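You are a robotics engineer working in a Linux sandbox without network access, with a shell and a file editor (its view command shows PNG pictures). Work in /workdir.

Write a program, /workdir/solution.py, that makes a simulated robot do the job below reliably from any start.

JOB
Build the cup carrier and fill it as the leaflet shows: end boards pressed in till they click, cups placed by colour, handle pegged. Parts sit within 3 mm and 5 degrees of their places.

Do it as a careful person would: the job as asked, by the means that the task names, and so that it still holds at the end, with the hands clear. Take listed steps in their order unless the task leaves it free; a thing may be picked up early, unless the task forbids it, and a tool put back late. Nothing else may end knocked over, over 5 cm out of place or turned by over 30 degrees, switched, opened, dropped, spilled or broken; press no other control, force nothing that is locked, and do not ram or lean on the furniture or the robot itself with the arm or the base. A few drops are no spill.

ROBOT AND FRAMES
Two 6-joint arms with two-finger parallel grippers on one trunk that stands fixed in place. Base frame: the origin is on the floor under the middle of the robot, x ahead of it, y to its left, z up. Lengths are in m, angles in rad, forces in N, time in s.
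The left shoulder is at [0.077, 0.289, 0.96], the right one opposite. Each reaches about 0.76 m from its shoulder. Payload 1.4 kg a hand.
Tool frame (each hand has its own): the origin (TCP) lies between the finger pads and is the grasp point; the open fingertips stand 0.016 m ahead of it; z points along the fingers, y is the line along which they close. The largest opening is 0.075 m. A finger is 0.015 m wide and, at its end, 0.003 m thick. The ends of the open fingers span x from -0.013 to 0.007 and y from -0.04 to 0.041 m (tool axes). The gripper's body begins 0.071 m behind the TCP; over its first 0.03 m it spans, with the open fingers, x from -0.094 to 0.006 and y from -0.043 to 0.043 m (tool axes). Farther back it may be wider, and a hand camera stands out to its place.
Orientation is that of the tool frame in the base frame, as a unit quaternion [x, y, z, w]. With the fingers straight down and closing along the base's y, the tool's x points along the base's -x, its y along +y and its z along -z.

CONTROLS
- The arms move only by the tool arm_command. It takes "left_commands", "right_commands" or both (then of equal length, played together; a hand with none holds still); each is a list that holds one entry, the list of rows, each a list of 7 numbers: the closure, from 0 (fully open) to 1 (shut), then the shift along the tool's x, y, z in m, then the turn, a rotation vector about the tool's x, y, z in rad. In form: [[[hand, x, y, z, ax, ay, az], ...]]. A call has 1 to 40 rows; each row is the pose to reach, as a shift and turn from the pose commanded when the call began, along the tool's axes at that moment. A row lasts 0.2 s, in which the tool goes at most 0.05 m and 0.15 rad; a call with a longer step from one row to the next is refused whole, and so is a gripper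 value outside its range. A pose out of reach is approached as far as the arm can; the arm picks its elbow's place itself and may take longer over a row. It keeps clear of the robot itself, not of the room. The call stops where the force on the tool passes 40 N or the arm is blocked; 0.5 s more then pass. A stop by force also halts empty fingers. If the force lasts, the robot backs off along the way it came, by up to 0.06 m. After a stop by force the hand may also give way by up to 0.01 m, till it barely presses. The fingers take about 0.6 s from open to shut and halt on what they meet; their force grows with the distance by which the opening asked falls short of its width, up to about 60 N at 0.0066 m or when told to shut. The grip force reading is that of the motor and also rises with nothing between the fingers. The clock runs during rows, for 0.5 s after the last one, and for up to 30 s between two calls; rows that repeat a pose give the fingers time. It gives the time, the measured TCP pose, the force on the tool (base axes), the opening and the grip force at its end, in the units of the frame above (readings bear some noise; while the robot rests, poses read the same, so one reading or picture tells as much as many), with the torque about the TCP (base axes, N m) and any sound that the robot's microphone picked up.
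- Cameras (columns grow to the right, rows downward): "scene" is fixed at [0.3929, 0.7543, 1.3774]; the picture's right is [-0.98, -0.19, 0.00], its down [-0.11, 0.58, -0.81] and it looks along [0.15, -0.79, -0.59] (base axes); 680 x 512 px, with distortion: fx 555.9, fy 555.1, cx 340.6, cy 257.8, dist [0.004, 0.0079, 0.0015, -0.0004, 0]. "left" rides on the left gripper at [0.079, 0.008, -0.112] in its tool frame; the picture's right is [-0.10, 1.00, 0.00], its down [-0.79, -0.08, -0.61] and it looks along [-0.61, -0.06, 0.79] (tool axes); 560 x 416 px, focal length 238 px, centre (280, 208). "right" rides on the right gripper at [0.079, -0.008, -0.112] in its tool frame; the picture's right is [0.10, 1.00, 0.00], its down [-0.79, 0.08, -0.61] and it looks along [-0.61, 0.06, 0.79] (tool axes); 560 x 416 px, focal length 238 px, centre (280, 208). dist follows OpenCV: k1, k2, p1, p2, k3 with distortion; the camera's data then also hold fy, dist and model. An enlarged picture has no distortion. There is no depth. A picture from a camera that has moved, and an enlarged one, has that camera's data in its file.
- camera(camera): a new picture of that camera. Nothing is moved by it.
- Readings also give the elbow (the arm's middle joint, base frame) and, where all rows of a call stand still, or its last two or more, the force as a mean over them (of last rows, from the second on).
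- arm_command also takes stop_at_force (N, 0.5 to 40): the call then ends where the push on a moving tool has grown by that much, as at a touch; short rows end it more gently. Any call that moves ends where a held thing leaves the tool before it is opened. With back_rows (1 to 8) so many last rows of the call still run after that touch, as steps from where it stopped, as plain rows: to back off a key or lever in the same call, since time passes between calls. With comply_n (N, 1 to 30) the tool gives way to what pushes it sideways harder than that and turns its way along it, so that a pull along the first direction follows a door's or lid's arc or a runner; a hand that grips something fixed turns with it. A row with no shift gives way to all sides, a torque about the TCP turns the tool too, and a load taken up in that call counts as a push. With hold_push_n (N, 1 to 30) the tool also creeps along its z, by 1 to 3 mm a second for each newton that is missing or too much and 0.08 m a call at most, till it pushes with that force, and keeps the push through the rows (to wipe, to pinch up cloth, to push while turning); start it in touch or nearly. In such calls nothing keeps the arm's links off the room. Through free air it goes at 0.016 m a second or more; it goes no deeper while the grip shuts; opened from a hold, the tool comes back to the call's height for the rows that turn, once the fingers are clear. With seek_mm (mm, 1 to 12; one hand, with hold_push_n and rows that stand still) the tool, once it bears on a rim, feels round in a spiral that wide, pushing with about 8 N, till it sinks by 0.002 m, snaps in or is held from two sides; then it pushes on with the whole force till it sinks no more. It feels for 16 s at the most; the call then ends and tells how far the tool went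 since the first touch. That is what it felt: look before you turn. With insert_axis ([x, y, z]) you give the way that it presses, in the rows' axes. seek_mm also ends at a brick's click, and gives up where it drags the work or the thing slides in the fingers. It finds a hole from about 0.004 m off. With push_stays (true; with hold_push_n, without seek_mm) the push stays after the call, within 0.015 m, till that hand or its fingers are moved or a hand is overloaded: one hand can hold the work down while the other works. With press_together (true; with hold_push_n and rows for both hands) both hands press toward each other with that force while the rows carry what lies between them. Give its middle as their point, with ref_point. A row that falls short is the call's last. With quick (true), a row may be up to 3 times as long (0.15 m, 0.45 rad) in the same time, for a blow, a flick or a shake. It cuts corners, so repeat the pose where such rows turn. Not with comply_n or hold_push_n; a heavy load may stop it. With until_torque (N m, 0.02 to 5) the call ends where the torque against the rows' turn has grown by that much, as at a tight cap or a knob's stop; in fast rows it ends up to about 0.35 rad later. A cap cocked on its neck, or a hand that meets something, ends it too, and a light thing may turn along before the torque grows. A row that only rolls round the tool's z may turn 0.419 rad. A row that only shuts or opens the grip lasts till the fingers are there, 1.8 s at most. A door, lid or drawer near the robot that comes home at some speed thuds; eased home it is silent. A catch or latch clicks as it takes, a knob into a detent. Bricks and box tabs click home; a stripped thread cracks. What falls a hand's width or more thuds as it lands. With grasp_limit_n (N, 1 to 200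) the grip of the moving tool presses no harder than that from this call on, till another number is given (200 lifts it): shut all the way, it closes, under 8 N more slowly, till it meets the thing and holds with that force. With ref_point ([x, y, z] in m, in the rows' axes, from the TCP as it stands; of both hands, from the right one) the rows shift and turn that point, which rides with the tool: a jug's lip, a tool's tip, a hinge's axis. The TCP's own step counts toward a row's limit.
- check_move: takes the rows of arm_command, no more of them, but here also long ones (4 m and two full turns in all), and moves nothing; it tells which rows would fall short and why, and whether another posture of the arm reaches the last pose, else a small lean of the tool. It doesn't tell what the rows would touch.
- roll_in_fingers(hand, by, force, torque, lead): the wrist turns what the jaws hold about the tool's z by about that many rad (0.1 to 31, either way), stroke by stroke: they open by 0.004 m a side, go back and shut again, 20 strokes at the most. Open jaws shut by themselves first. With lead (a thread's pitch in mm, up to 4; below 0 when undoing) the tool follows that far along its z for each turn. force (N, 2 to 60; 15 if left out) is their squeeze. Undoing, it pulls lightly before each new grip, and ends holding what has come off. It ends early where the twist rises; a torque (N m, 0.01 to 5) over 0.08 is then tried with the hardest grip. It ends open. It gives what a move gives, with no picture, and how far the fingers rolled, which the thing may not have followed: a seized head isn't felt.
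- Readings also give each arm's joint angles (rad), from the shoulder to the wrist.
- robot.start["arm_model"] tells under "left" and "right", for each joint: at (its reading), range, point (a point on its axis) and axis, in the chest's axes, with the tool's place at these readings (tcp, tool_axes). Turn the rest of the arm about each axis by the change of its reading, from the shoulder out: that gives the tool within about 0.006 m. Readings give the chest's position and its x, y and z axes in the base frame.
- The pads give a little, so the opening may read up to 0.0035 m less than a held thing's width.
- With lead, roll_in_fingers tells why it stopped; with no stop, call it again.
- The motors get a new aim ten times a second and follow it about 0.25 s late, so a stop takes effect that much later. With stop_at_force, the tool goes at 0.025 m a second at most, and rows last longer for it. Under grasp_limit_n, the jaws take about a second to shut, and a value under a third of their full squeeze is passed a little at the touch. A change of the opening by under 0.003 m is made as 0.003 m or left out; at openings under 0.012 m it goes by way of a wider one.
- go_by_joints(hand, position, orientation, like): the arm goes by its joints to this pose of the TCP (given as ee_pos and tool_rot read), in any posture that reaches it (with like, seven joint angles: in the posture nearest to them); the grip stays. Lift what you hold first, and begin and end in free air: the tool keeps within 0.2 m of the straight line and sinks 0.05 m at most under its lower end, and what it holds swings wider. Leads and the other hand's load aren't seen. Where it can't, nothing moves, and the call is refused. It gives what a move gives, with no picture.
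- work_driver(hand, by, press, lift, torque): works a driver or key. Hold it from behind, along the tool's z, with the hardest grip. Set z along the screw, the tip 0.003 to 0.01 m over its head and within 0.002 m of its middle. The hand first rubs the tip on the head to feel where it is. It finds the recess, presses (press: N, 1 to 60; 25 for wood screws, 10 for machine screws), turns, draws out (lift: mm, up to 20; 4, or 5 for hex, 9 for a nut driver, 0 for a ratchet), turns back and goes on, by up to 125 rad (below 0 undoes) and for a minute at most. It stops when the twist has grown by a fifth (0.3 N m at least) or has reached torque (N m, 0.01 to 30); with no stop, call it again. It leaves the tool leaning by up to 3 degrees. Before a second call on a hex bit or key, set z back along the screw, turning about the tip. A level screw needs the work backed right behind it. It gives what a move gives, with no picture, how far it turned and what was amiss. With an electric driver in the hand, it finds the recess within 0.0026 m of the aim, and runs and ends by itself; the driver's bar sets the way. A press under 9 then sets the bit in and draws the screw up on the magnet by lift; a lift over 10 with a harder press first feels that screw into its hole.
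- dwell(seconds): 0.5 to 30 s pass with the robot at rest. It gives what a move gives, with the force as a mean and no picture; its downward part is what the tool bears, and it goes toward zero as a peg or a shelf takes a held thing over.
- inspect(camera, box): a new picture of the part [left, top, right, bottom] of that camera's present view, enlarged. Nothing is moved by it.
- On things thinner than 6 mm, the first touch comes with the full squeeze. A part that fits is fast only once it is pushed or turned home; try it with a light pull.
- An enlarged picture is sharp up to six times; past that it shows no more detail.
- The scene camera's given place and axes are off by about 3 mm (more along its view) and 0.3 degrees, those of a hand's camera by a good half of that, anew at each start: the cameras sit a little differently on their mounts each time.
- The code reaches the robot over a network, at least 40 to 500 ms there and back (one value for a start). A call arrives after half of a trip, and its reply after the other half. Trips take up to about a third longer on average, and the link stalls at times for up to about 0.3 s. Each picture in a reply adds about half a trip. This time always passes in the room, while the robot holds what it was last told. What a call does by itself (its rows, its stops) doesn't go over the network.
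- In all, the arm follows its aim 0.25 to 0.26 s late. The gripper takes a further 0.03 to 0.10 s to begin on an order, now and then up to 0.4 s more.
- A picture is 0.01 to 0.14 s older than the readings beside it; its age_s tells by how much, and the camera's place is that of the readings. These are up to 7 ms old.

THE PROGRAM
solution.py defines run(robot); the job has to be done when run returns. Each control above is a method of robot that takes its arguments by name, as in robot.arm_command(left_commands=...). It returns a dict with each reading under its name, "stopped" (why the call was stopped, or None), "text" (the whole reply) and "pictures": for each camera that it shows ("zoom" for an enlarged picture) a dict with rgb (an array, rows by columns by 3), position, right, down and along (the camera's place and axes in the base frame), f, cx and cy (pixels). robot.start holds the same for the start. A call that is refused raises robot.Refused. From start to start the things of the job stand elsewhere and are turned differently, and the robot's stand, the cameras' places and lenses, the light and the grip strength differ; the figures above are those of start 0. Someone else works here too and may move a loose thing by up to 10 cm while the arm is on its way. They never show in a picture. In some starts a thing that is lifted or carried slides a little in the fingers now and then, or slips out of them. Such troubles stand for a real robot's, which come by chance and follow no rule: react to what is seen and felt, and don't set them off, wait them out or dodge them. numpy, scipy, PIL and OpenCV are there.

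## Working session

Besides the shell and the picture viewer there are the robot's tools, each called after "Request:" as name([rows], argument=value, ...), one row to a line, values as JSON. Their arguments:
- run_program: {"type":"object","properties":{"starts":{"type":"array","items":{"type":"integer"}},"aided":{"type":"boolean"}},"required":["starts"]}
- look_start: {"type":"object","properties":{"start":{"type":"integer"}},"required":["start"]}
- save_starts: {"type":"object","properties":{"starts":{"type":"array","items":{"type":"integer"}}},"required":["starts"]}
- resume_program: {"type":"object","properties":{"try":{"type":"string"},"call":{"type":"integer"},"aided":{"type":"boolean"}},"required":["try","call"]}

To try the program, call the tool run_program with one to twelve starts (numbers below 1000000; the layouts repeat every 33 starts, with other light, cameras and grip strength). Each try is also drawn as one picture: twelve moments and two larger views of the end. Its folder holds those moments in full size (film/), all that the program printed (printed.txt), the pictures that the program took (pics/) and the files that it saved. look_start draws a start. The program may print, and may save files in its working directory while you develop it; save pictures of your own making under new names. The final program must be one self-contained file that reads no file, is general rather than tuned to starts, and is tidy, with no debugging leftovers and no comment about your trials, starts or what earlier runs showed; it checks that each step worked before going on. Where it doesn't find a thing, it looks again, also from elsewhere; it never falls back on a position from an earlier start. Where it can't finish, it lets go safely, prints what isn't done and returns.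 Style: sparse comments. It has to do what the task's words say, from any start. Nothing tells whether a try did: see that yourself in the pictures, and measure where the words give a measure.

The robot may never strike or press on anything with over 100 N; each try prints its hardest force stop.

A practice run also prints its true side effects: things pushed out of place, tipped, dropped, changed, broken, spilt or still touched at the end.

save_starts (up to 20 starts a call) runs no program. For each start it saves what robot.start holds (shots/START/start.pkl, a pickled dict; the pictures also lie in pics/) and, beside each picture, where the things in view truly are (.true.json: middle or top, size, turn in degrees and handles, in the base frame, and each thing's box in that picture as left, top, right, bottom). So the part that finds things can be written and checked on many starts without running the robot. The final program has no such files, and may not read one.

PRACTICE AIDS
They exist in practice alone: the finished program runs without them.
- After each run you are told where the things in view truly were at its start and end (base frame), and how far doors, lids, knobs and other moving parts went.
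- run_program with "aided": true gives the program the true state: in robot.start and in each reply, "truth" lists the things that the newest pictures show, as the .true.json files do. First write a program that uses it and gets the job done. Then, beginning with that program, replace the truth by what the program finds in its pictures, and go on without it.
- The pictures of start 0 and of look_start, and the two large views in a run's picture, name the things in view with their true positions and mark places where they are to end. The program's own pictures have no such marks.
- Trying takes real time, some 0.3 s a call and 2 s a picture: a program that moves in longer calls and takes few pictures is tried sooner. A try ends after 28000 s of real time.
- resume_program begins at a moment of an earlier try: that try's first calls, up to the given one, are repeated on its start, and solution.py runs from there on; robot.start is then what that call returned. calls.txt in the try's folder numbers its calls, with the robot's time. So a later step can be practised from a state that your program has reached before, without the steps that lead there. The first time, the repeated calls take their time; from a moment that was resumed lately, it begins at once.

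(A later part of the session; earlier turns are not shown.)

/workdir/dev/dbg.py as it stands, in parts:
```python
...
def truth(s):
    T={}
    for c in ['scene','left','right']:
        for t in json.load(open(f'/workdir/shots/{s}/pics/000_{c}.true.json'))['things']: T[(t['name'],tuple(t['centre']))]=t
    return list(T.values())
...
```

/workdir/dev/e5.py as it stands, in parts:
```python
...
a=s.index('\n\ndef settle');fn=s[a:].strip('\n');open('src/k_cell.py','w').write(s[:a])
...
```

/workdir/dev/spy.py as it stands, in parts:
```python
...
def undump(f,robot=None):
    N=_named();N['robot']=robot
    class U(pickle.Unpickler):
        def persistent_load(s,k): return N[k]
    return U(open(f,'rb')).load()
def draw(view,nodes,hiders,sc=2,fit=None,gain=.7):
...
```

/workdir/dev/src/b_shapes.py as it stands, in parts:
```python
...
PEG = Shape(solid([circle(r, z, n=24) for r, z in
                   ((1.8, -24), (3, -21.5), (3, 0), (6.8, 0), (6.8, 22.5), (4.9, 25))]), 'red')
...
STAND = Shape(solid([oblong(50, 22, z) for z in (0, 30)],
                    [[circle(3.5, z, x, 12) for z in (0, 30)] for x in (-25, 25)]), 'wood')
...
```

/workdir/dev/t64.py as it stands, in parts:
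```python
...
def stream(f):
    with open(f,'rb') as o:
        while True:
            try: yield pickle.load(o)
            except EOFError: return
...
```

```bash
cd /workdir; sed -n 452,462p runs/035_start90/log.txt | cut -c1-200; echo; sed -n 645,700p runs/035_start90/log.txt | cut -c1-200; echo; sed -n 505,550p runs/035_start92/log.txt | cut -c1-200
```

```text
585 1279s SITS blue cup 0.0009260899158241877
585 1279s checkpoint
585 1279s rake 18.3 (array([ 677. , -187.8,  738. ,   -0. ,   -0. ,   81.8]), array([ 654.6, -178.6,  738. ,   -0. ,   -0. ,   53.8]), 'right', array([0.0056, 1.2583, 0.8443, 0.3941, 1.5764, 0.0348]))
586 1286s travel right [0, 1, 0]
588 1293s look [1.7] [0.84] 1 [-0.6  1.  -0.6  0.   0.3  0. ] [1.25, 1.23, 1.25] 0.84 [0.84]
593 1306s MOVED peg [ 595.5 -403.1  730.     0.    -0.     0.5] [ 648.7 -463.7  730.    -0.     0.   139.7]
593 1306s again handle bar 1 0.83 [ 0.6486 -0.1804  0.738 ]
593 1306s checkpoint
593 1306s PLAN white cup right True 2.1 [ -3.2   0.   73.    0.  168.    0. ] 0.03 0.013860002449504688 [ 0.7812  0.8051  1.3258  0.8026  1.5076 -0.251 ]
594 1315s travel right [0, 1, 0]
596 1319s look [1.7] [0.87] 6 [-0.4  0.3  4.  -0.2 -0.6  0.1] [1.31, 1.31, 1.31] 0.87 [0.87]

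819 1744s      seen [ 1.   0.1  0.6 -0.7  3.4  0.1] [0.3 1.1 0.7] [1.4 0.  0.5 0.  3.8 0. ]
824 1752s look [4.0, 4.0] [0.8, 0.8] 95 [-0.4  0.8 -0.5  0.5 -0.4  0. ] [ 0.1 -0.1  2.  -0.2  0.2  0.3] [1.18, 1.17, 1.17] 0.8 [0.79, 0.81]
824 1752s      seen [ 0.4 -0.   0.3 -0.7  2.3  0. ] [ 0.9 -0.6 -1.4] [0. 0. 0. 0. 0. 0.]
824 1752s SITS peg 0.0014655525307138825
824 1752s checkpoint
824 1752s PLAN peg right False 13.2 [   9.5    0.    25.5   -0.  -122.    -0. ] 0.019274348655969553 0.019274348717663647 [0.4268 0.5056 2.2735 0.0929 2.0643 1.0734]
825 1756s travel right [0, 1, 0]
827 1764s look [2.2] [0.67] 20 [-2.2 -3.  -0.1  0.2 -0.   0. ] [0.5, 0.63, 0.9, 0.91] 0.46 [0.46]
827 1764s UPSET the peg is not where it was
827 1764s checkpoint
828 1764s again peg 1 0.69 [ 0.6039 -0.413   0.7368]
828 1764s travel right [0, 1, 0]
830 1770s again peg 2 0.71 [ 0.6045 -0.4133  0.7368]
830 1770s PLAN peg right False 18.9 [-9.7  0.  12.8  0.  60.   0. ] 0.004684583132131318 0.019402885682969995 [-0.0269  0.472   2.3436  0.0654  1.1221 -0.9834]
831 1774s travel right [0, 1, 0]
833 1778s look [2.0] [0.77] 8 [-0.2 -0.3  3.5 -0.6  0.4  0.4] [1.09, 1.11, 1.09] 0.67 [0.67]
835 1781s look [4.0] [0.79] 2 [-0.5 -0.9 -1.  -0.3  0.1  0.2] [1.17, 1.13, 1.12] 0.74 [0.74]
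837 1785s at [-0.9  0.2 -0.7 -0.2 -0.4  0.1]
838 1788s shut 0.0082 [-0.7  0.9  0.1 -0.2 -0.5 -0.1]
841 1794s UPSET the peg was missed
841 1794s checkpoint
841 1794s PLAN peg right False 19.5 [-9.7  0.  12.8  0.  60.   0. ] 0.004230679140204474 0.019402885682970106 [-0.4024  0.4922  2.2968  0.0861  1.1211 -1.0153]
842 1797s travel right [0, 1, 0]
844 1798s look [2.0] [0.77] 6 [-1.6 -1.8  2.  -0.1 -0.1  0.2] [1.04, 1.05, 1.03, 1.05] 0.51 [0.51]
846 1801s look [4.0] [0.76] 1 [-0.1  0.  -0.7 -0.2  0.1  0.2] [1.02, 1.01, 1.0, 1.01] 0.48 [0.48]
847 1804s at [-1.8 -1.  -2.4  0.  -0.2  0. ]
848 1807s shut 0.0129 [-1.  -0.4 -1.3  0.1 -0.2 -0.1]
849 1809s travel right [1, 2, 2]
853 1819s reconsidered [-1.2 -2.6  2.3  0.2  0.5 -0.1] [-8.2 -0.5 12.6  0.1 27.6  0. ] 0.45 0.65
853 1819s look [2.5] [0.76] 3 [ 1.3 -0.5  0.4  0.   0.   0.1] [0.58, 0.67, 0.66, 0.69] 0.72 [0.72]
853 1819s UPSET the peg slid in the fingers
853 1819s checkpoint
853 1819s travel left [0, 1, 0]
854 1830s travel right [1, 2, 1]
861 1848s UPSET the peg had to be put aside
861 1848s checkpoint
862 1848s again peg 1 0.71 [ 0.5778 -0.0953  0.7368]
862 1848s travel right [0, 1, 0]
864 1854s again peg 2 0.74 [ 0.5784 -0.0942  0.7368]
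864 1854s PLAN peg right False 15.0 [-9.7  0.  12.8  0.  60.   0. ] 0.019402885456450747 0.019402885682969995 [0.4301 0.5166 2.2485 0.1375 2.0415 1.0994]
865 1858s travel right [0, 1, 0]
867 1862s look [1.9] [0.87] 2 [ 1.5 -0.9  2.6  0.   0.1  0. ] [1.31, 1.31, 1.31] 0.87 [0.87]
869 1865s look [4.0] [0.88] 1 [-0.2 -0.1  0.6 -0.  -0.3  0. ] [1.32, 1.32, 1.32] 0.88 [0.88]
871 1869s at [-0.1  0.7  0.5  0.  -0.2 -0. ]
872 1872s shut 0.0125 [ 1.   1.3  1.8 -0.1 -0.1 -0.1]
873 1875s travel right [1, 2, 1]
877 1885s look [2.5] [0.78] 0 [ 0. -0.  0. -0.  0.  0.] [1.17, 1.18, 1.16] 0.78 [0.78]
884 1898s look [4.0] [0.88] 1 [ 0.2  0.7  0.2 -0.  -0.4 -0. ] [1.32, 1.32, 1.32] 0.88 [0.88]
884 1898s checkpoint
884 1898s PLAN peg right True 6.4 [-10.    0.   24.7   0.  122.    0. ] 0.02059914691417075 0.006019156781294198 [ 0.7643  0.5783  1.7242 -0.1439  1.3168 -0.1297]
885 1901s travel right [1, 2, 0]
888 1908s look [1.9] [0.85] 4 [ 0.1  1.5 -2.1  0.3 -0.2  0.4] [1.2, 1.26, 1.27] 0.84 [0.84]
890 1911s look [4.0] [0.86] 0 [-0.5 -0.1  1.2 -0.  -0.  -0. ] [1.28, 1.29, 1.29] 0.86 [0.86]
891 1914s at [ 1.3  0.7 -1.4  0.2  0.1  0.1]
892 1917s shut 0.0125 [-0.1  1.3 -1.  -0.1  0.   0.1]
893 1919s travel right [5, 2, 0]

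625 1028s travel right [0, 1, 0]
627 1032s look [1.5] [0.81] 1 [ 0.1 -0.2 -1.3  0.2  0.  -0.1] [1.22, 1.22, 1.22] 0.81 [0.81]
632 1042s again handle bar 1 0.77 [ 0.6417 -0.3406  0.738 ]
632 1042s checkpoint
632 1042s rake 29.0 (array([ 641.7, -340.6,  738. ,   -0. ,    0. ,   87.4]), array([ 628.7, -341.7,  738. ,   -0. ,   -0. ,  -77.6]), 'right', array([ 0.059 ,  1.2145,  0.9308,  0.3964,  1.3551, -0.2
633 1048s travel right [0, 1, 0]
635 1050s look [1.5] [0.83] 1 [ 0.7 -0.2 -1.1  0.1  0.  -0. ] [1.24, 1.24, 1.23] 0.83 [0.83]
640 1059s MOVED peg block [ 535.2 -470.1  730.     0.    -0.    -2.8] [ 598.5 -342.3  730.     0.    -0.    92.6]
640 1059s again handle bar 1 0.83 [ 0.6311 -0.341   0.738 ]
640 1059s checkpoint
640 1059s rake inf None
640 1059s SALVAGE handle bar inf None
640 1059s rake inf None
640 1059s rake inf None
640 1059s rake inf None
640 1059s rake inf None
640 1059s nudge 0 0.035 26.2 right
640 1059s nudge 0 0.07 27.8 right
640 1059s nudge 180 0.035 26.2 right
640 1059s nudge 180 0.07 27.3 right
641 1074s travel right [0, 1, 0]
643 1077s look [1.8] [0.7] 2 [ 0.6  1.  -0.8 -0.2 -0.   0.1] [1.1, 1.12, 1.13, 1.12] 0.86 [0.86]
648 1086s again handle bar 1 0.81 [ 0.629  -0.3642  0.738 ]
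648 1086s checkpoint
648 1086s rake inf None
648 1086s SALVAGE handle bar inf None
648 1086s rake inf None
648 1086s rake inf None
648 1086s rake inf None
648 1086s rake inf None
648 1086s nudge 0 0.035 26.6 right
648 1086s nudge 0 0.07 27.3 right
648 1086s nudge 180 0.035 26.9 right
649 1101s travel right [0, 2, 1]
652 1107s look [1.8] [0.57] 5 [0.6 1.4 0.3 0.  0.2 0.1] [0.88, 0.97, 0.97, 0.97] 0.83 [0.83]
657 1116s MOVED peg block [ 596.1 -345.7  730.     0.    -0.    91.7] [ 532.9 -470.7  730.    -0.    -0.   178. ]
657 1116s again handle bar 1 0.8 [ 0.6273 -0.3401  0.738 ]
657 1116s checkpoint
657 1116s rake inf None
657 1116s SALVAGE handle bar inf None
657 1116s rake inf None
657 1116s rake 16.0 (array([ 627.3, -340.1,  738. ,   -0. ,   -0. ,   91.4]), array([ 594.1, -353.8,  738. ,    0. ,   -0. ,  -46.6]), 'right', array([ 0.0744,  1.2207,  0.8661,  0.5732,  1.3907, -0.2
658 1124s travel right [0, 2, 1]
661 1129s look [1.9] [0.86] 2 [ 0.4 -0.9 -1.3  0.1  0.4  0. ] [1.27, 1.27, 1.27] 0.83 [0.83]
663 1130s look [4.0] [0.83] 1 [-0.4  0.2  1.9  0.2  0.1 -0.1] [1.24, 1.24, 1.24] 0.82 [0.82]
666 1135s at [ 0.4 -0.1 -0.3  0.1 -0.   0.1]
```

```bash
cd /workdir/dev; cat spy.py; ls ../runs/035_start90 | grep find; cat t64.py | head -30
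```

```text
import os,time,pickle,io
def spy(*a): print('  .',*a,flush=True)
def spy_reply(hand,reply): pass
def spy_look(*a): pass
def spy_fit(*a): pass
def checkpoint(*a): pass
def tw(T): d=twist(T); return np.round(np.r_[d[:3]*1e3,d[3:]/DEG],1)
def _named():
    G=globals();N={k:v for k,v in G.items() if isinstance(v,Shape) or (isinstance(v,type) and k in('Node','View','Hand','Job','Stock','Cell','Grasp','Option','Area'))}
    for k in('FINGERS','LIMBS'): N.update({f'{k}{i}':s for i,s in enumerate(G[k])})
    N.update({f'g{j}_{i}':g for j,k in enumerate(KINDS.values()) for i,g in enumerate(k.grasps)})
    N.update({f'o{j}_{i}':g for j,k in enumerate(KINDS.values()) for i,g in enumerate(k.close_grasps+k.odd_grasps)})
    N.update({'cup'+k:s for k,s in CUPS.items()});return N
def dump(obj,f):
    ids={id(v):k for k,v in _named().items()}
    class P(pickle.Pickler):
        def persistent_id(s,o): return 'robot' if hasattr(type(o),'is_robot') and not isinstance(o,type) else ids.get(id(o))
    with open(f,'wb') as o: P(o).dump(obj)
def undump(f,robot=None):
    N=_named();N['robot']=robot
    class U(pickle.Unpickler):
        def persistent_load(s,k): return N[k]
    return U(open(f,'rb')).load()
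def draw(view,nodes,hiders,sc=2,fit=None,gain=.7):
    im=cv2.resize((255*(view.rgb/255.)**gain).astype(np.uint8),None,fx=sc,fy=sc,interpolation=cv2.INTER_CUBIC)
    for o in ([o for o in fit.lines if o.view is view] if fit else [Outline(view,n,hiders,7) for n in nodes]):
        if not len(o.X):continue
        uv=o.locate()
        if not fit:o.aim()
        for i,(u,a,s) in enumerate(zip(uv,o.along,o.span)):
            col=(0,255,255) if not fit else (0,255,0) if o.hold[i]>.4 else (255,0,255)
            p,q=[tuple(np.round(((u+k*a*s*.15+.5)*sc-.5)*16).astype(int)) for k in (-1,1)]
            cv2.line(im,p,q,col,1,cv2.LINE_AA,4)
    return im
def spy_move(*a): pass
def spy_views(*a): pass
def upgrade(job):
    if not hasattr(job,'missed'): job.missed=Counter();job.clicked={n for n in job.home if n.shape is END}
    return job
_up=upgrade
def upgrade(job):
    _up(job)
    if not hasattr(job,'rakes'): job.rakes=Counter()
    return job
_up2=upgrade
def upgrade(job):
    _up2(job)
    if not hasattr(job,'table'): job.table=Area(job.bounds)
    return job
find0040.pkl
find0044.pkl
find0052.pkl
find0055.pkl
find0593.pkl
find0828.pkl
find0830.pkl
find0862.pkl
find0864.pkl
from dbg import *
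def stream(f):
    with open(f,'rb') as o:
        while True:
            try: yield pickle.load(o)
            except EOFError: return
if __name__=='__main__':
  for m in stream('../runs/023_start2/moves.pkl'):
    if 178<=m['n']<=185 or 221<=m['n']<=228: print(m['n'],m['q0'].round(2),m['goal'].round(2),((m['q']-m['goal'])*1e3).round(),m['force'],m['pace'])
```

```bash
cd /workdir/dev; cat live.py; python - <<'E'
from t64 import *
S=list(stream('../runs/035_start90/truth.pkl'))
print(type(S[0]), len(S))
last=None
for rec in S:
    n,tr=rec[0],rec[-1]
    p=[(t['centre'],t.get('turn'),t.get('tilt')) for t in tr if t['name']=='handle peg']
    if p and p!=last: print(n,p); last=p
E
```

```text
np.set_printoptions(legacy='1.25',precision=4,suppress=True,linewidth=200)
class Proxy:
    is_robot=True;truth=[]
    def __init__(s,r): s.r,s.start,s.Refused,s.n,s.t=r,r.start,r.Refused,0,0
    def __getattr__(s,k):
        def f(**a):
            s.n+=1;out=getattr(s.r,k)(**a);s.t=out.get('time_s',s.t);s.truth=(s.truth+[out['truth']])[-2:] if 'truth' in out and k in('camera','inspect') else s.truth;return out
        return f
def spy(*a):
    with open('log.txt','a') as f: print(f'{PX.n} {PX.t:.0f}s',*a,file=f)
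def spy_reply(hand,reply):
    t=[l for l in reply['text'].splitlines() if not l.startswith(('left_','right_','time_s','chest','left joints','right joints'))]
    if t: spy('   reply',hand.name,' | '.join(t)[:260])
def spy_look(job,views,*a):
    for v in views: v.tones={}
    dump((job,views,*a),f'look{PX.n:04d}.pkl')
def spy_fit(job,views,fit,subject):
    with open('truth.pkl','ab') as f: pickle.dump(dict(n=PX.n,truth=PX.truth[-len(views):],subject=job.things.index(subject),held=[job.things.index(h.load) for h in job.hands if h.load],est=[(n.name,n.world(),n.middle(),n.chain()[-1] is job.base.parent) for n in job.things]),f)
    ims=[draw(v,None,None,1,fit) for v in views];h=max(i.shape[0] for i in ims)
    cv2.imwrite(f'look{PX.n:04d}.jpg',np.hstack([np.pad(i,((0,h-i.shape[0]),(0,0),(0,0))) for i in ims])[...,::-1])
def checkpoint(job): spy('checkpoint');dump((job,PX.n),f'ck{PX.n:04d}.pkl')
def spy_move(h,before,drag,pace,free):
    with open('moves.pkl','ab') as f: pickle.dump(dict(n=PX.n,side=h.side,q0=before,q=h.q,goal=h.goal,drag=drag,sag=h.sag.copy(),push=h.push,pace=pace,free=free,load=h.load and h.load.name,force=h.force),f)
_run=run
def run(robot):
    global PX
    PX=Proxy(robot);t=time.time()
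    try:
        if RESUME:
            job,PX.n=undump(RESUME,PX);upgrade(job);Job.__init__=lambda s,r:s.__dict__.update(job.__dict__);Job.begin=lambda s:None;_run(PX)
        else: _run(PX)
    except Exception as e:
        import traceback;spy(traceback.format_exc());print('EXC',repr(e))
    spy('end',round(time.time()-t),round(time.process_time()))
def spy_views(views,family,known):
    cv2.imwrite(f'look{PX.n:04d}.jpg',draw(views[-1],family,family+known,1)[...,::-1])
    for v in views: v.tones={}
    dump((views,family,known),f'find{PX.n:04d}.pkl')
<class 'dict'> 181Traceback (most recent call last):
  File "<stdin>", line 6, in <module>
KeyError: 0
```

```bash
cd /workdir/dev; python - <<'E'
from t64 import *
S=list(stream('../runs/035_start90/truth.pkl'))
last=None
for rec in S:
    p=[(t['centre'],t.get('turn'),t.get('tilt')) for t in rec['truth'][-1] if t['name']=='handle peg'] if rec['truth'] else []
    e=[(m.round(3),T[:3,2].round(2)) for nm,T,m,f in rec['est'] if nm=='peg']
    if p and p!=last: print(rec['n'],p,e); last=p
views,fam,known=undump('../runs/035_start90/find0593.pkl')
ims=[draw(views[-1],[n for n in known if n.shape in(PEG,STAND)],known,2)[...,::-1]]
views,fam,known=undump('../runs/035_start90/find0830.pkl')
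ims+=[draw(views[-1],fam,known,2)[...,::-1]]
cv2.imwrite('v/a.png',np.vstack(ims))
E
```

```text
35 [([0.383, -0.482, 0.737], None, 90), ([0.586, -0.404, 0.761], None, 2)] [(array([ 0.388, -0.485,  0.737]), array([0.62, 0.78, 0.  ])), (array([ 0.595, -0.403,  0.76 ]), array([-0., -0.,  1.]))]
769 [([0.387, -0.088, 0.933], None, 2), ([0.586, -0.404, 0.761], None, 2)] [(array([ 0.391, -0.087,  0.933]), array([-0.04,  0.02,  1.  ])), (array([ 0.648, -0.463,  0.737]), array([-0.76,  0.65, -0.  ]))]
772 [([0.391, -0.087, 0.894], None, 2), ([0.586, -0.404, 0.761], None, 2)] [(array([ 0.395, -0.086,  0.894]), array([-0.03,  0.01,  1.  ])), (array([ 0.648, -0.463,  0.737]), array([-0.76,  0.65, -0.  ]))]
777 [([0.39, -0.086, 0.887], None, 3), ([0.586, -0.404, 0.761], None, 2)] [(array([ 0.394, -0.084,  0.887]), array([-0.06, -0.  ,  1.  ])), (array([ 0.648, -0.463,  0.737]), array([-0.76,  0.65, -0.  ]))]
784 [([0.389, -0.086, 0.883], None, 2), ([0.586, -0.404, 0.761], None, 2)] [(array([ 0.393, -0.085,  0.884]), array([-0.04,  0.01,  1.  ])), (array([ 0.648, -0.463,  0.737]), array([-0.76,  0.65, -0.  ]))]
789 [([0.39, -0.086, 0.883], None, 3), ([0.586, -0.404, 0.761], None, 2)] [(array([ 0.393, -0.084,  0.883]), array([-0.04,  0.02,  1.  ])), (array([ 0.648, -0.463,  0.737]), array([-0.76,  0.65, -0.  ]))]
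802 [([0.39, -0.086, 0.883], None, 1), ([0.586, -0.404, 0.761], None, 2)] [(array([ 0.397, -0.086,  0.883]), array([-0.02,  0.  ,  1.  ])), (array([ 0.648, -0.463,  0.737]), array([-0.76,  0.65, -0.  ]))]
809 [([0.39, -0.086, 0.881], None, 1), ([0.586, -0.404, 0.761], None, 2)] [(array([ 0.396, -0.086,  0.881]), array([-0.02,  0.01,  1.  ])), (array([ 0.648, -0.463,  0.737]), array([-0.76,  0.65, -0.  ]))]
815 [([0.391, -0.086, 0.867], None, 4), ([0.586, -0.404, 0.761], None, 2)] [(array([ 0.396, -0.085,  0.867]), array([-0.  ,  0.07,  1.  ])), (array([ 0.648, -0.463,  0.737]), array([-0.76,  0.65, -0.  ]))]
819 [([0.391, -0.086, 0.866], None, 4), ([0.586, -0.404, 0.761], None, 2)] [(array([ 0.396, -0.085,  0.867]), array([-0.  ,  0.06,  1.  ])), (array([ 0.648, -0.463,  0.737]), array([-0.76,  0.65, -0.  ]))]
824 [([0.39, -0.086, 0.866], None, 4), ([0.586, -0.404, 0.761], None, 2)] [(array([ 0.394, -0.085,  0.867]), array([-0.01,  0.05,  1.  ])), (array([ 0.648, -0.463,  0.737]), array([-0.76,  0.65, -0.  ]))]
844 [([0.39, -0.086, 0.866], None, 4), ([0.619, -0.408, 0.737], None, 90)] [(array([ 0.394, -0.085,  0.867]), array([-0.01,  0.05,  1.  ])), (array([ 0.601, -0.405,  0.737]), array([ 0.95, -0.32, -0.  ]))]
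853 [([0.39, -0.086, 0.866], None, 4), ([0.383, -0.384, 0.782], None, 89)] [(array([ 0.394, -0.085,  0.867]), array([-0.01,  0.05,  1.  ])), (array([ 0.38 , -0.393,  0.786]), array([ 0.68,  0.58, -0.45]))]
867 [([0.39, -0.086, 0.866], None, 4), ([0.575, -0.094, 0.737], None, 90)] [(array([ 0.395, -0.084,  0.867]), array([-0.  ,  0.04,  1.  ])), (array([ 0.578, -0.093,  0.737]), array([0.8, 0.6, 0. ]))]
877 [([0.39, -0.086, 0.866], None, 4), ([0.37, -0.193, 0.782], None, 90)] [(array([ 0.395, -0.084,  0.867]), array([-0.  ,  0.04,  1.  ])), (array([ 0.371, -0.191,  0.783]), array([ 0.77, -0.64,  0.01]))]
884 [([0.39, -0.086, 0.866], None, 4), ([0.367, -0.192, 0.737], None, 90)] [(array([ 0.395, -0.084,  0.867]), array([-0.  ,  0.04,  1.  ])), (array([ 0.368, -0.191,  0.737]), array([ 0.76, -0.65, -0.  ]))]
898 [([0.39, -0.086, 0.866], None, 4), ([0.442, 0.117, 0.936], None, 1)] [(array([ 0.389, -0.084,  0.866]), array([-0.03,  0.05,  1.  ])), (array([0.442, 0.118, 0.936]), array([-0.01,  0.  ,  1.  ]))]
901 [([0.39, -0.086, 0.866], None, 4), ([0.439, 0.121, 0.893], None, 2)] [(array([ 0.389, -0.084,  0.866]), array([-0.04,  0.05,  1.  ])), (array([0.439, 0.123, 0.893]), array([-0.02,  0.02,  1.  ]))]
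907 [([0.389, -0.086, 0.866], None, 4), ([0.438, 0.123, 0.887], None, 2)] [(array([ 0.389, -0.084,  0.866]), array([-0.04,  0.05,  1.  ])), (array([0.439, 0.124, 0.887]), array([-0.04,  0.01,  1.  ]))]
913 [([0.39, -0.086, 0.866], None, 4), ([0.438, 0.123, 0.885], None, 3)] [(array([ 0.391, -0.085,  0.866]), array([0.02, 0.04, 1.  ])), (array([0.439, 0.124, 0.885]), array([-0.02,  0.04,  1.  ]))]
920 [([0.39, -0.086, 0.866], None, 4), ([0.439, 0.123, 0.884], None, 2)] [(array([ 0.392, -0.085,  0.866]), array([0.02, 0.04, 1.  ])), (array([0.44 , 0.124, 0.884]), array([0.03, 0.02, 1.  ]))]
925 [([0.39, -0.086, 0.866], None, 4), ([0.44, 0.123, 0.884], None, 2)] [(array([ 0.39 , -0.084,  0.867]), array([-0.03,  0.05,  1.  ])), (array([0.44 , 0.124, 0.883]), array([0.02, 0.02, 1.  ]))]
936 [([0.389, -0.086, 0.866], None, 4), ([0.441, 0.122, 0.884], None, 2)] [(array([ 0.39 , -0.082,  0.866]), array([-0.04,  0.05,  1.  ])), (array([0.443, 0.126, 0.884]), array([0.01, 0.02, 1.  ]))]
943 [([0.389, -0.086, 0.868], None, 4), ([0.44, 0.122, 0.881], None, 2)] [(array([ 0.39 , -0.082,  0.866]), array([-0.03,  0.05,  1.  ])), (array([0.442, 0.126, 0.881]), array([-0.05,  0.01,  1.  ]))]
950 [([0.389, -0.086, 0.867], None, 4), ([0.44, 0.121, 0.866], None, 2)] [(array([ 0.39 , -0.082,  0.866]), array([-0.03,  0.05,  1.  ])), (array([0.442, 0.125, 0.866]), array([-0.03,  0.01,  1.  ]))]
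955 [([0.389, -0.086, 0.866], None, 4), ([0.44, 0.121, 0.866], None, 1)] [(array([ 0.39 , -0.083,  0.866]), array([-0.03,  0.05,  1.  ])), (array([0.442, 0.124, 0.866]), array([-0.03,  0.02,  1.  ]))]
```

View /workdir/dev/v/a.png

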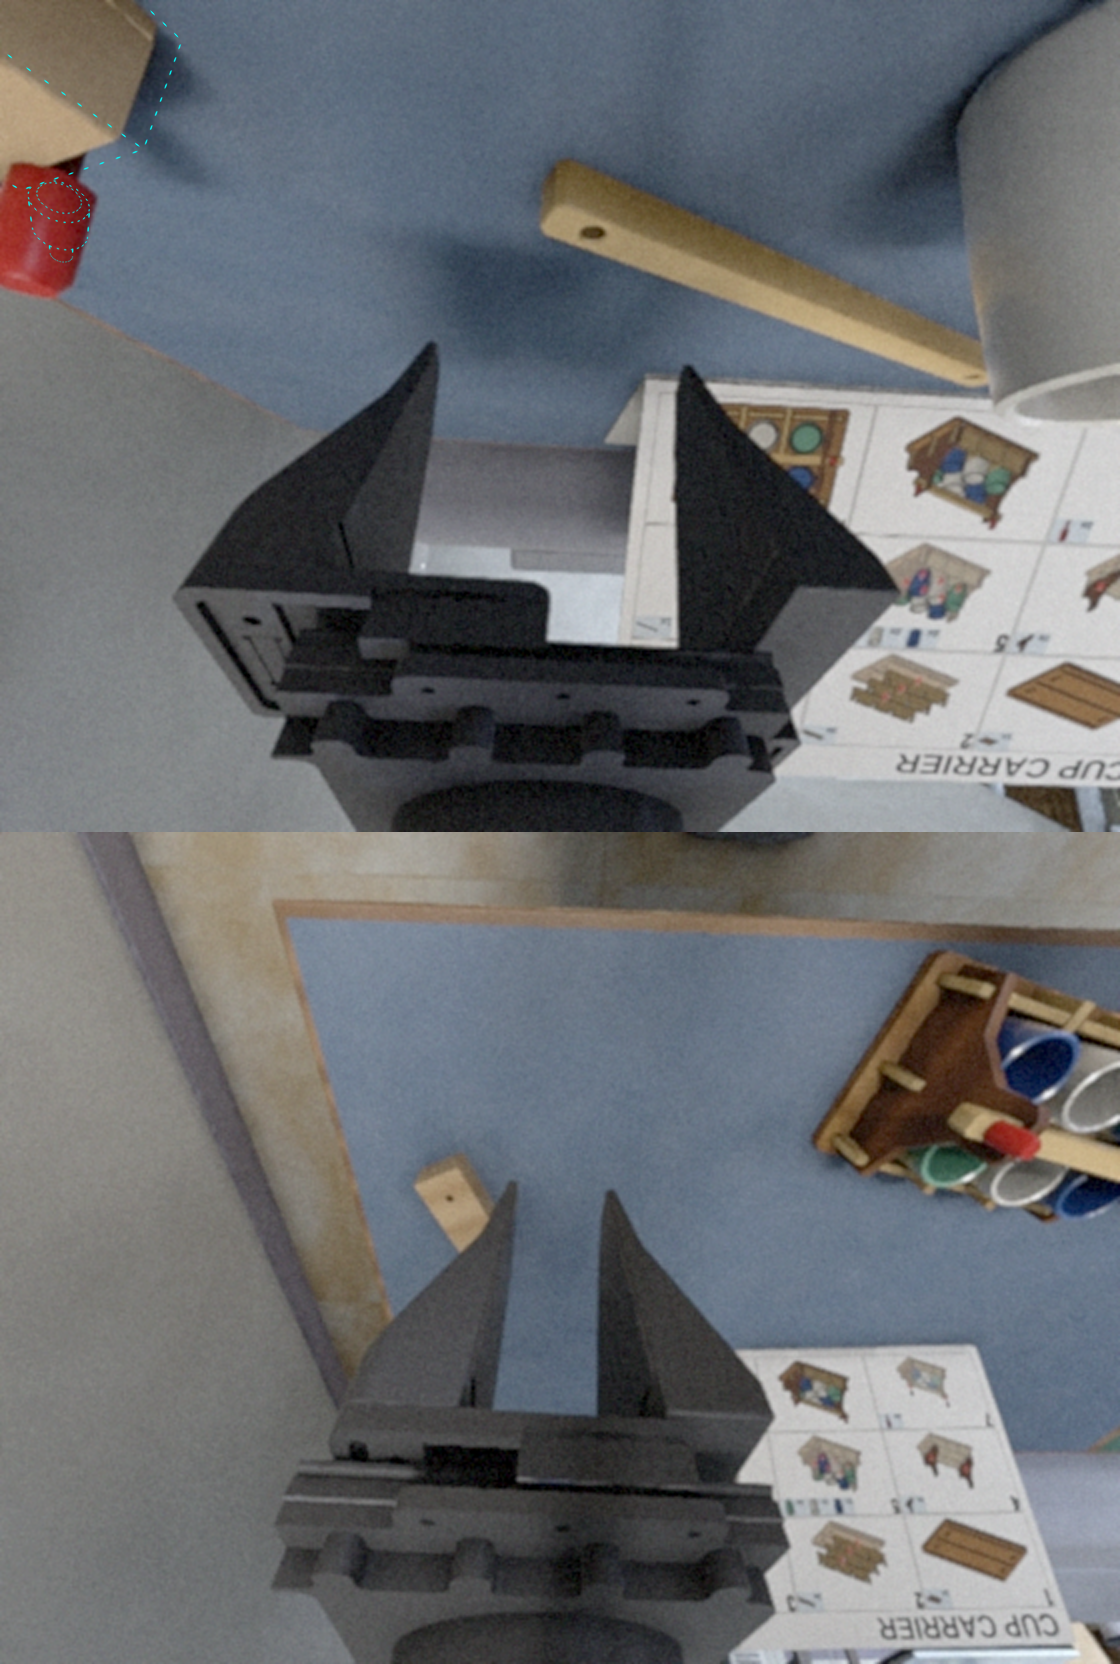

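```bash
cd /workdir; sed -n 360,385p runs/035_start97/log.txt | cut -c1-200; echo ...; sed -n 455,500p runs/035_start97/log.txt | cut -c1-260; echo; sed -n 96,175p runs/035_start99/log.txt | cut -c1-200
```

```text
475 893s checkpoint
475 893s PLAN blue cup right True 6.3 [ -4.5   0.   72.9   0.  146.    0. ] 0.03 0.006162882433964318 [ 0.7479  0.9703  1.04    0.8945  0.9516 -1.2966]
476 901s travel right [1, 2, 3]
480 910s look [1.7] [0.85] 3 [ 0.5 -0.4  0.9 -0.2  0.2  0.2] [1.25, 1.25, 1.25] 0.81 [0.81]
482 912s look [2.4] [0.83] 3 [-0.7  1.   0.5 -0.2  0.1  0. ] [1.24, 1.24, 1.24] 0.81 [0.81]
483 915s at [-1.7  1.6 -1.3 -0.2 -0.1 -0.5]
484 918s shut 0.0476 [-2.2  1.3 -0.4  0.1 -0.3 -0.1]
485 920s travel left [1, 2, 0]
487 928s travel right [1, 2, 4]
489 934s    reply right heard: thud | stopped in row 10 (right hand): the held thing left the tool; the commanded pose is now the measured one
489 934s UPSET the blue cup slipped out of the right hand
489 934s checkpoint
493 939s again blue cup 1 0.0 [ 0.462  -0.1018  0.8815]
493 939s travel right [0, 1, 0]
496 948s again blue cup 2 0.77 [ 0.4529 -0.1196  0.766 ]
496 948s PLAN white cup right True 2.3 [ -3.2   0.   73.    0.  168.    0. ] 0.03 0.014000633620949202 [ 0.8437  0.6977  1.4988  0.7078  1.3941 -0.7121]
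497 955s travel right [0, 1, 0]
499 959s look [1.7] [0.85] 3 [-0.2  1.   3.5 -0.1 -0.2 -0. ] [1.28, 1.28, 1.28] 0.87 [0.87]
501 961s look [3.0] [0.86] 0 [ 0.2  0.1  0.3 -0.  -0.1  0. ] [1.29, 1.29, 1.29] 0.86 [0.86]
503 964s at [-0.5 -0.  -0.6 -0.  -0.2  0.2]
504 967s shut 0.0476 [ 1.2 -0.3  1.1  0.   0.1  0. ]
505 970s travel right [1, 2, 4]
508 983s watch 2.0 105 [-0.1768 -0.2836 -0.1588]
508 983s travel left [0, 1, 0]
511 991s look [2.1, 2.6] [0.77, 0.8] 25 [ 0.6 -0.3  0.4  0.2  0.7 -0.1] [-2.1  1.9 -0.7  0.3 -0.9 -0.7] [0.99, 1.13, 1.14] 0.73 [0.71, 0.75]
511 991s      seen [-3.5 -2.7 87.4  0.1  0.8 -0.2] [ 0.6 -1.  -0.8] [-0.1  0.4 -1.4 -0.1 -0.2  0. ]
...
599 1146s      again [-0.   0.7  2.2  0.  -0.1  0.1] [ 0.4  0.1 -0.2]
600 1147s      again [ 0.5  1.6  0.4  0.1 -0.1  0.3] [-0.1 -0.3  0.3]
601 1148s      again [ 1.2  0.6  1.1  0.1 -0.2  0.1] [ 0.5  1.4 -1.7]
602 1149s      again [-0.2  1.7 -0.2  0.1  0.1  0.2] [-0.9 -0.5  0.9]
603 1150s      again [-0.6  0.4  0.1  0.2  0.   0.1] [-0.4  0.1 -0.8]
605 1150s look [2.5, 4.0] [0.78, 0.83] 15 [-0.2  0.1  0.4  0.1  0.1  0. ] [ 0.  -0.2  0.2 -0.1 -0.  -0.1] [1.16, 1.16, 1.16] 0.72 [0.67, 0.83]
605 1150s      seen [-0.3  0.6 -0.2  0.1  0.2 -0.1] [-0.4  0.1 -0.8] [-0.8  0.4 -0.9  0.   0.  -0. ]
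610 1156s look [2.7, 4.0] [0.8, 0.83] 18 [-0.7  0.1 -1.   0.1 -0.2 -0.1] [-0.3  0.1  0.4  0.1  0.   0. ] [1.22, 1.22, 1.22] 0.82 [0.81, 0.84]
610 1156s      seen [ 0.1  0.3 -0.2  0.   0.2 -0. ] [ 0.3 -0.5 -0.2] [0. 0. 0. 0. 0. 0.]
610 1156s SITS white cup 0.0005340317757895648
610 1156s watch 2.0 632 [ 0.1845 -0.1383 -0.0966]
610 1156s travel left [5, 2, 5]
613 1174s watch 1.6 1415 [ 0.1169  0.1721 -0.1386]
613 1174s travel right [0, 1, 0]
616 1177s look [1.8, 1.7] [0.76, 0.81] 17 [ 5.   0.1 -0.5 -0.3  0.4  0. ] [ 1.3 -1.6  0.1 -0.  -0.4  0.1] [1.07, 1.17, 1.2] 0.84 [0.85, 0.83]
616 1177s review [('long slat', 0.2), ('long slat', 0.4), ('long slat', 0.1), ('cross slat', 0.2), ('cross slat', 0.1), ('end board', 0.7), ('end board', 1.3), ('green cup', 1.4), ('green cup', 1.6), ('blue cup', 0.7), ('blue cup', 1.2), ('white cup', 1.0), ('
616 1177s checkpoint
616 1177s PLAN handle bar right False 7.3 [  0.8   0.   10.5   0.  180.    0. ] 0.022499995426488173 0.022499999999999742 [0.0659 0.7172 1.8149 0.5401 1.5325 0.0264]
617 1180s travel right [0, 1, 0]
619 1188s look [1.3] [0.87] 2 [ 0.6 -1.5  2.3  0.1 -0.   0. ] [1.31, 1.31, 1.31] 0.89 [0.89]
621 1190s look [1.4] [0.88] 0 [ 0.1 -0.5  0.6  0.1 -0.1 -0. ] [1.32, 1.32, 1.32] 0.89 [0.89]
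623 1194s at [ 0.2  0.2 -1.2 -0.1 -0.1  0.1]
624 1195s    reply right stops so far: 1, the hardest at 40 N | stopped in row 1 (right hand): the force on the tool passed its limit at 40 N (the readings are from after the stop); the commanded pose is now the measured one
624 1195s UPSET the right arm was stopped: stopped in row 1 (right hand): the force on the tool passed its limit at 40 N (the readings are from after the stop); the commanded pose is now the measured one
624 1195s checkpoint
624 1195s PLAN handle bar right False 7.6 [  0.8   0.   10.5   0.  180.    0. ] 0.02249999648418166 0.022499999999999742 [-0.0108  0.7154  1.8103  0.5504  1.5306 -0.0509]
625 1197s    reply right stops so far: 1, the hardest at 40 N
625 1197s travel right [2, 2, 0]
626 1199s    reply right stops so far: 1, the hardest at 40 N
627 1200s    reply right stops so far: 1, the hardest at 40 N
629 1201s look [1.3] [0.88] 2 [-0.1 -1.3  2.3  0.2  0.   0. ] [1.32, 1.31, 1.31] 0.88 [0.88]
630 1203s    reply right stops so far: 1, the hardest at 40 N
631 1203s look [1.4] [0.88] 0 [-0.4  0.1 -0.3  0.1 -0.1  0. ] [1.33, 1.33, 1.32] 0.89 [0.89]
632 1205s    reply right stops so far: 1, the hardest at 40 N
633 1206s    reply right stops so far: 1, the hardest at 40 N
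634 1208s    reply right stops so far: 1, the hardest at 40 N
635 1210s    reply right stops so far: 1, the hardest at 40 N
636 1211s    reply right stops so far: 1, the hardest at 40 N
636 1211s at [-0.2 -2.1  1.2  0.6 -0.  -0.1]
637 1212s    reply right stops so far: 1, the hardest at 40 N
637 1212s shut 0.0129 [-0.5 -1.4  1.1  0.5  0.1  0. ]
638 1215s    reply right stops so far: 1, the hardest at 40 N
638 1215s travel right [0, 1, 0]
639 1221s    reply right stops so far: 1, the hardest at 40 N
640 1221s look [1.3] [0.87] 2 [-1.8  0.7 -0.2 -0.   0.1 -0.1] [1.21, 1.31, 1.31] 0.89 [0.89]
641 1224s    reply right stops so far: 1, the hardest at 40 N

140 321s shut 0.0051 [-1.8 -0.9 -0.4  0.4 -0.4 -0.2]
141 324s travel left [2, 2, 2]
144 336s watch 1.4 2295 [ 0.105   0.3054 -0.2112]
146 336s look [1.6, 3.5] [0.72, 0.83] 18 [ 0.4 -1.3 -2.3 -0.3 -0.1  0.1] [ 0.2 -0.7  0.  -0.1  0.3  0.3] [1.09, 1.1, 1.07, 1.12] 0.69 [0.55, 0.83]
146 336s      seen [ 1.7 -3.6 56.  -1.4 -0.  -0.1] [-0.9  0.4  0.6] [-0.5 -0.1  5.8  1.8  0.1 -0.4]
149 342s look [1.6, 4.0] [0.73, 0.83] 23 [-1.1 -0.4  0.4 -0.5  0.2  0.3] [-0.5  0.4  0.4  0.   0.  -0. ] [1.15, 1.15, 1.16] 0.75 [0.65, 0.83]
149 342s      seen [ 0.4 -1.3 15.3 -0.2 -0.  -0.1] [0.5 0.2 0.9] [-0.9 -0.   4.7  2.4 -0.3 -0.5]
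150 345s      again [ 0.1 -0.7 13.6 -0.1 -0.2 -0. ] [-0.2 -0.3  0.4]
151 346s      in [ 1.6 -0.4 10.9  0.1 -0.3 -0.1] [-0.6  1.1  5.8]
152 350s      shaken [ 2.1 -0.8  9.7  0.  -0.2  0.1] [-3.6  1.9  5.6]
155 351s look [1.6, 4.0] [0.73, 0.84] 18 [-1.5  0.8 -1.5 -0.   0.2 -0.1] [ 0.3  0.6 -0.1 -0.   0.1  0.1] [1.15, 1.14, 1.15] 0.74 [0.63, 0.83]
155 351s      seen [ 1.4  0.7 12.4  0.3 -0.1 -0.1] [ 0.5 -0.2  0.3] [-1.1 -0.4  4.5  2.2 -0.5 -0.2]
156 354s      again [-0.2 -0.3 12.8 -0.1  0.1 -0. ] [ 2.8 -1.8 -0.9]
157 356s      in [ 2.1  2.9 13.3  0.7 -0.5 -0. ] [-1.1 -0.7  3.8]
158 359s      shaken [ 1.2  4.1 12.3  0.7 -0.4  0.2] [-1.3  0.5  4.8]
161 360s look [1.6, 4.0] [0.72, 0.83] 18 [-0.2  0.3  0.2 -0.   0.  -0.1] [ 0.3  0.3  0.3 -0.  -0.   0. ] [1.14, 1.12, 1.14] 0.73 [0.61, 0.82]
161 360s      seen [ 1.8  2.2 12.2  0.4 -0.3  0. ] [ 1.6  0.3 -1.3] [-0.6 -0.4  4.5  2.3 -0.5 -0.2]
162 363s      again [-0.1  0.5 12.2  0.   0.   0.1] [-0.2  0.2 -1.4]
163 365s      in [ 1.6  2.6 13.1  0.6 -0.4  0.1] [-0.2 -0.6  6.4]
164 368s      shaken [ 1.8  1.6 11.9  0.7 -0.6  0.1] [-0.6 -0.2  3.5]
167 370s look [1.6, 4.0] [0.74, 0.83] 15 [ 0.4 -0.1  1.   0.1  0.2  0.1] [-0.  -0.   0.3 -0.1 -0.  -0.1] [1.13, 1.14, 1.15] 0.73 [0.64, 0.8]
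167 370s      seen [-0.7  0.4 13.1  0.5  0.9  0.1] [-1.3  0.1 -0.6] [-0.3 -0.1  3.4  2.   0.7 -0.2]
168 373s      in [ 0.   0.9 12.5  0.5 -0.2  0.1] [-0.8 -0.4  6.7]
169 376s      shaken [-0.7  0.5 11.4  0.4 -0.5  0.4] [-1.1  0.3  4.2]
172 378s look [1.6, 4.0] [0.75, 0.83] 15 [ 0.3 -0.1  0.1  0.1  0.   0. ] [-0.  -0.2 -0.  -0.   0.  -0. ] [1.16, 1.14, 1.15] 0.74 [0.61, 0.83]
172 378s      seen [ 0.3 -1.3 15.2 -0.3  0.1  0. ] [-2.   1.1  0.6] [-0.6 -0.5  4.5  2.1  0.8 -0.3]
173 381s      in [-0.2  0.3 11.4  0.2 -0.4  0.2] [ 0.5 -1.   7.5]
174 384s      shaken [ 0.5 -0.9 10.4  0.2 -0.8  0.1] [ 0.3 -0.1  4.7]
177 386s look [1.6, 4.0] [0.74, 0.83] 4 [-0.1  0.2 -0.3  0.3  0.  -0.1] [ 0.3 -0.   0.4 -0.  -0.1 -0.1] [1.15, 1.14, 1.14] 0.72 [0.63, 0.79]
177 386s      seen [-5.8 -0.2 12.   1.1  2.7  0.2] [-1.5  0.8 -0.3] [1.6 0.1 2.8 0.2 3.4 0.3]
178 389s      again [-2.8 -1.8 12.7 -0.1  1.   0. ] [-1.   0.1  1.4]
179 391s      again [-0.6  0.1 13.6  0.2  0.4 -0.1] [-1.4 -0.5  0.2]
180 392s      in [ 0.2  0.9  6.9  0.6 -0.2 -0.1] [ 0.3 -1.5  3.5]
181 396s      shaken [-0.3  1.6  4.9  0.7 -0.5 -0. ] [ 0.2 -1.2  1.6]
184 397s look [1.6, 4.0] [0.73, 0.82] 5 [-1.1  0.   0.  -0.1 -0.   0.1] [ 0.   0.4  0.4 -0.  -0.  -0. ] [1.14, 1.14, 1.13] 0.72 [0.62, 0.79]
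184 397s      seen [-0.2 -0.1 10.1 -0.1  0.7 -0.2] [-0.1  0.2 -2.5] [2.9 0.2 2.2 0.2 4.2 0.3]
185 401s      in [ 0.2  1.6  6.8  0.7 -0.2 -0. ] [ 0.9 -1.7  2. ]
186 404s      shaken [ 0.   0.5  5.2  0.8 -0.4 -0. ] [-0.1 -0.8  0.4]
189 405s look [1.6, 4.0] [0.74, 0.83] 5 [-0.3  0.2 -0.4  0.2 -0.  -0.1] [-0.2 -0.2 -0.  -0.   0.1 -0. ] [1.15, 1.15, 1.14] 0.73 [0.66, 0.79]
189 405s      seen [ 0.7  1.5 11.9  0.3  0.4  0.1] [-0.3 -0.2 -1.8] [3.7 0.2 2.3 0.1 4.9 0.1]
190 408s      again [ 2.5  1.4 14.4  0.1 -0.4 -0.1] [ 1.8 -1.1 -1. ]
191 409s      again [ 2.9  0.8 14.5  0.1 -0.3 -0.2] [ 1.7 -1.5 -0.9]
192 411s      in [ 0.1  0.7  8.4  0.7 -0.6 -0. ] [ 0.9 -0.6  1. ]
193 414s      shaken [-2.   0.7  4.6  0.9 -0.3 -0.1] [-1.2 -0.6  2. ]
194 417s UPSET the long slat does not go in
194 417s checkpoint
194 417s PLAN long slat left True 3.5 [ -7.8   0.   45.    0.  148.    0. ] None 0.02004861696775889 [ 0.583   0.7469  1.6489  0.4375  1.1246 -0.8267]
194 417s travel left [1, 2, 1]
197 422s watch 1.4 2295 [ 0.1058  0.3044 -0.2105]
199 422s look [1.6, 3.5] [0.76, 0.83] 9 [ 1.7 -0.5  2.6  0.2  0.1 -0.2] [ 0.1 -0.9  0.4 -0.1 -0.1  0.1] [1.15, 1.15, 1.15] 0.72 [0.59, 0.84]
199 422s      seen [ 2.1  0.3 52.6 -0.5 -0.2  0.3] [1.1 0.6 0.9] [ 3.9 -0.3  3.7  0.5  4.7 -0.2]
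202 427s look [1.6, 4.0] [0.74, 0.84] 11 [-1.1 -0.3 -0.3 -0.2  0.   0.3] [-0.5  0.2  0.4  0.   0.  -0.1] [1.16, 1.15, 1.16] 0.75 [0.64, 0.83]
202 427s      seen [ 1.4  0.5 15.8 -0.9 -0.3  0.2] [ 0.  -0.1  0.5] [ 3.2 -0.4  3.5  1.4  4.3 -0.7]
203 430s      again [-1.1 -1.7 10.6 -0.4 -0.  -0. ] [ 1.9 -0.6 -1.2]
204 431s      again [-1.9 -1.8 10.3 -0.4  0.2  0.1] [ 0.2 -0.5 -1.2]
205 433s      in [ 0.6  3.9  9.9  0.6 -0.5  0.3] [-0.8 -1.1  3.5]
206 436s      shaken [ 1.2  4.3  8.2  1.  -0.5  0.2] [-0.9  0.7  2.5]
209 437s look [1.6, 4.0] [0.76, 0.83] 10 [-1.8  1.5 -2.2  0.3  0.  -0.3] [ 0.9  0.4  0.3 -0.  -0.1 -0. ] [1.13, 1.18, 1.18] 0.77 [0.7, 0.83]
209 437s      seen [-2.8  2.9 10.7  0.8  0.4  0.4] [-0.7  0.3 -1.1] [ 5.7 -0.1  3.8  0.3  4.7 -0.1]
210 440s      again [-1.5  0.9 12.2  0.3  0.1  0.2] [-0.2  0.  -0.5]
211 442s      again [ 0.   1.2 14.4  0.3 -0.   0. ] [-0.5  1.1 -0.1]
212 443s      in [ 0.4  0.6  8.3  0.5 -0.2 -0.1] [ 0.7 -0.1  0.6]
213 446s      shaken [ 0.2 -0.5  2.1  0.4 -0.1 -0.2] [-0.2  0.5 -0.7]
214 448s      down [ 0.8  1.2  2.9  0.1 -0.2  0. ] [-1.  -0.4  0.7]
215 450s      pressed [ 0.3 -0.   1.7  0.1 -0.1 -0.1] [0.9 0.2 3. ]
218 451s look [1.6, 4.0] [0.77, 0.83] 9 [ 1.5 -0.   1.2  0.   0.2 -0.1] [-0.  -0.3 -0.5  0.   0.   0.1] [1.17, 1.17, 1.18] 0.76 [0.69, 0.82]
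218 451s      seen [0.3 0.2 0.8 0.3 0.1 0.1] [-0.4  1.3 -0.5] [5.8 0.  3.5 0.  4.7 0. ]
223 458s look [2.0, 4.0] [0.79, 0.83] 5 [-1.1  0.3 -0.6 -0.  -0.1 -0. ] [ 0.2  0.3  0.4 -0.  -0.1 -0. ] [1.18, 1.18, 1.19] 0.76 [0.71, 0.8]
223 458s      seen [ 0.1  0.2  0.6  0.   0.1 -0. ] [ 1.2  0.1 -1.3] [0. 0. 0. 0. 0. 0.]
223 458s SITS long slat 0.0008416933891806543
223 458s checkpoint
223 458s rake inf None
223 458s drag 9.2 9.2 None
223 458s PLAN cross slat left True 5.2 [-35.5   0.   43.5   0.  175.    0. ] 0.012959448066855575 0.012768885324589807 [0.6506 0.811  1.4513 0.8512 1.6345 0.7196]
224 467s travel left [0, 2, 1]
227 477s look [1.4] [0.83] 23 [ 0.5 -0.3  1.3 -1.3 -0.1  0.1] [1.26, 1.25, 1.21] 0.87 [0.87]
229 479s look [2.1] [0.85] 54 [ 0.9 -0.6  0.6 -0.5 -0.2  0. ] [1.27, 1.27, 1.27] 0.87 [0.87]
230 482s at [ 2.9  0.2  3.8 -0.3  0.5  0.2]
231 484s shut 0.0069 [ 2.7 -0.5  3.7 -0.1  0.4  0.2]
232 486s travel left [1, 2, 1]
```

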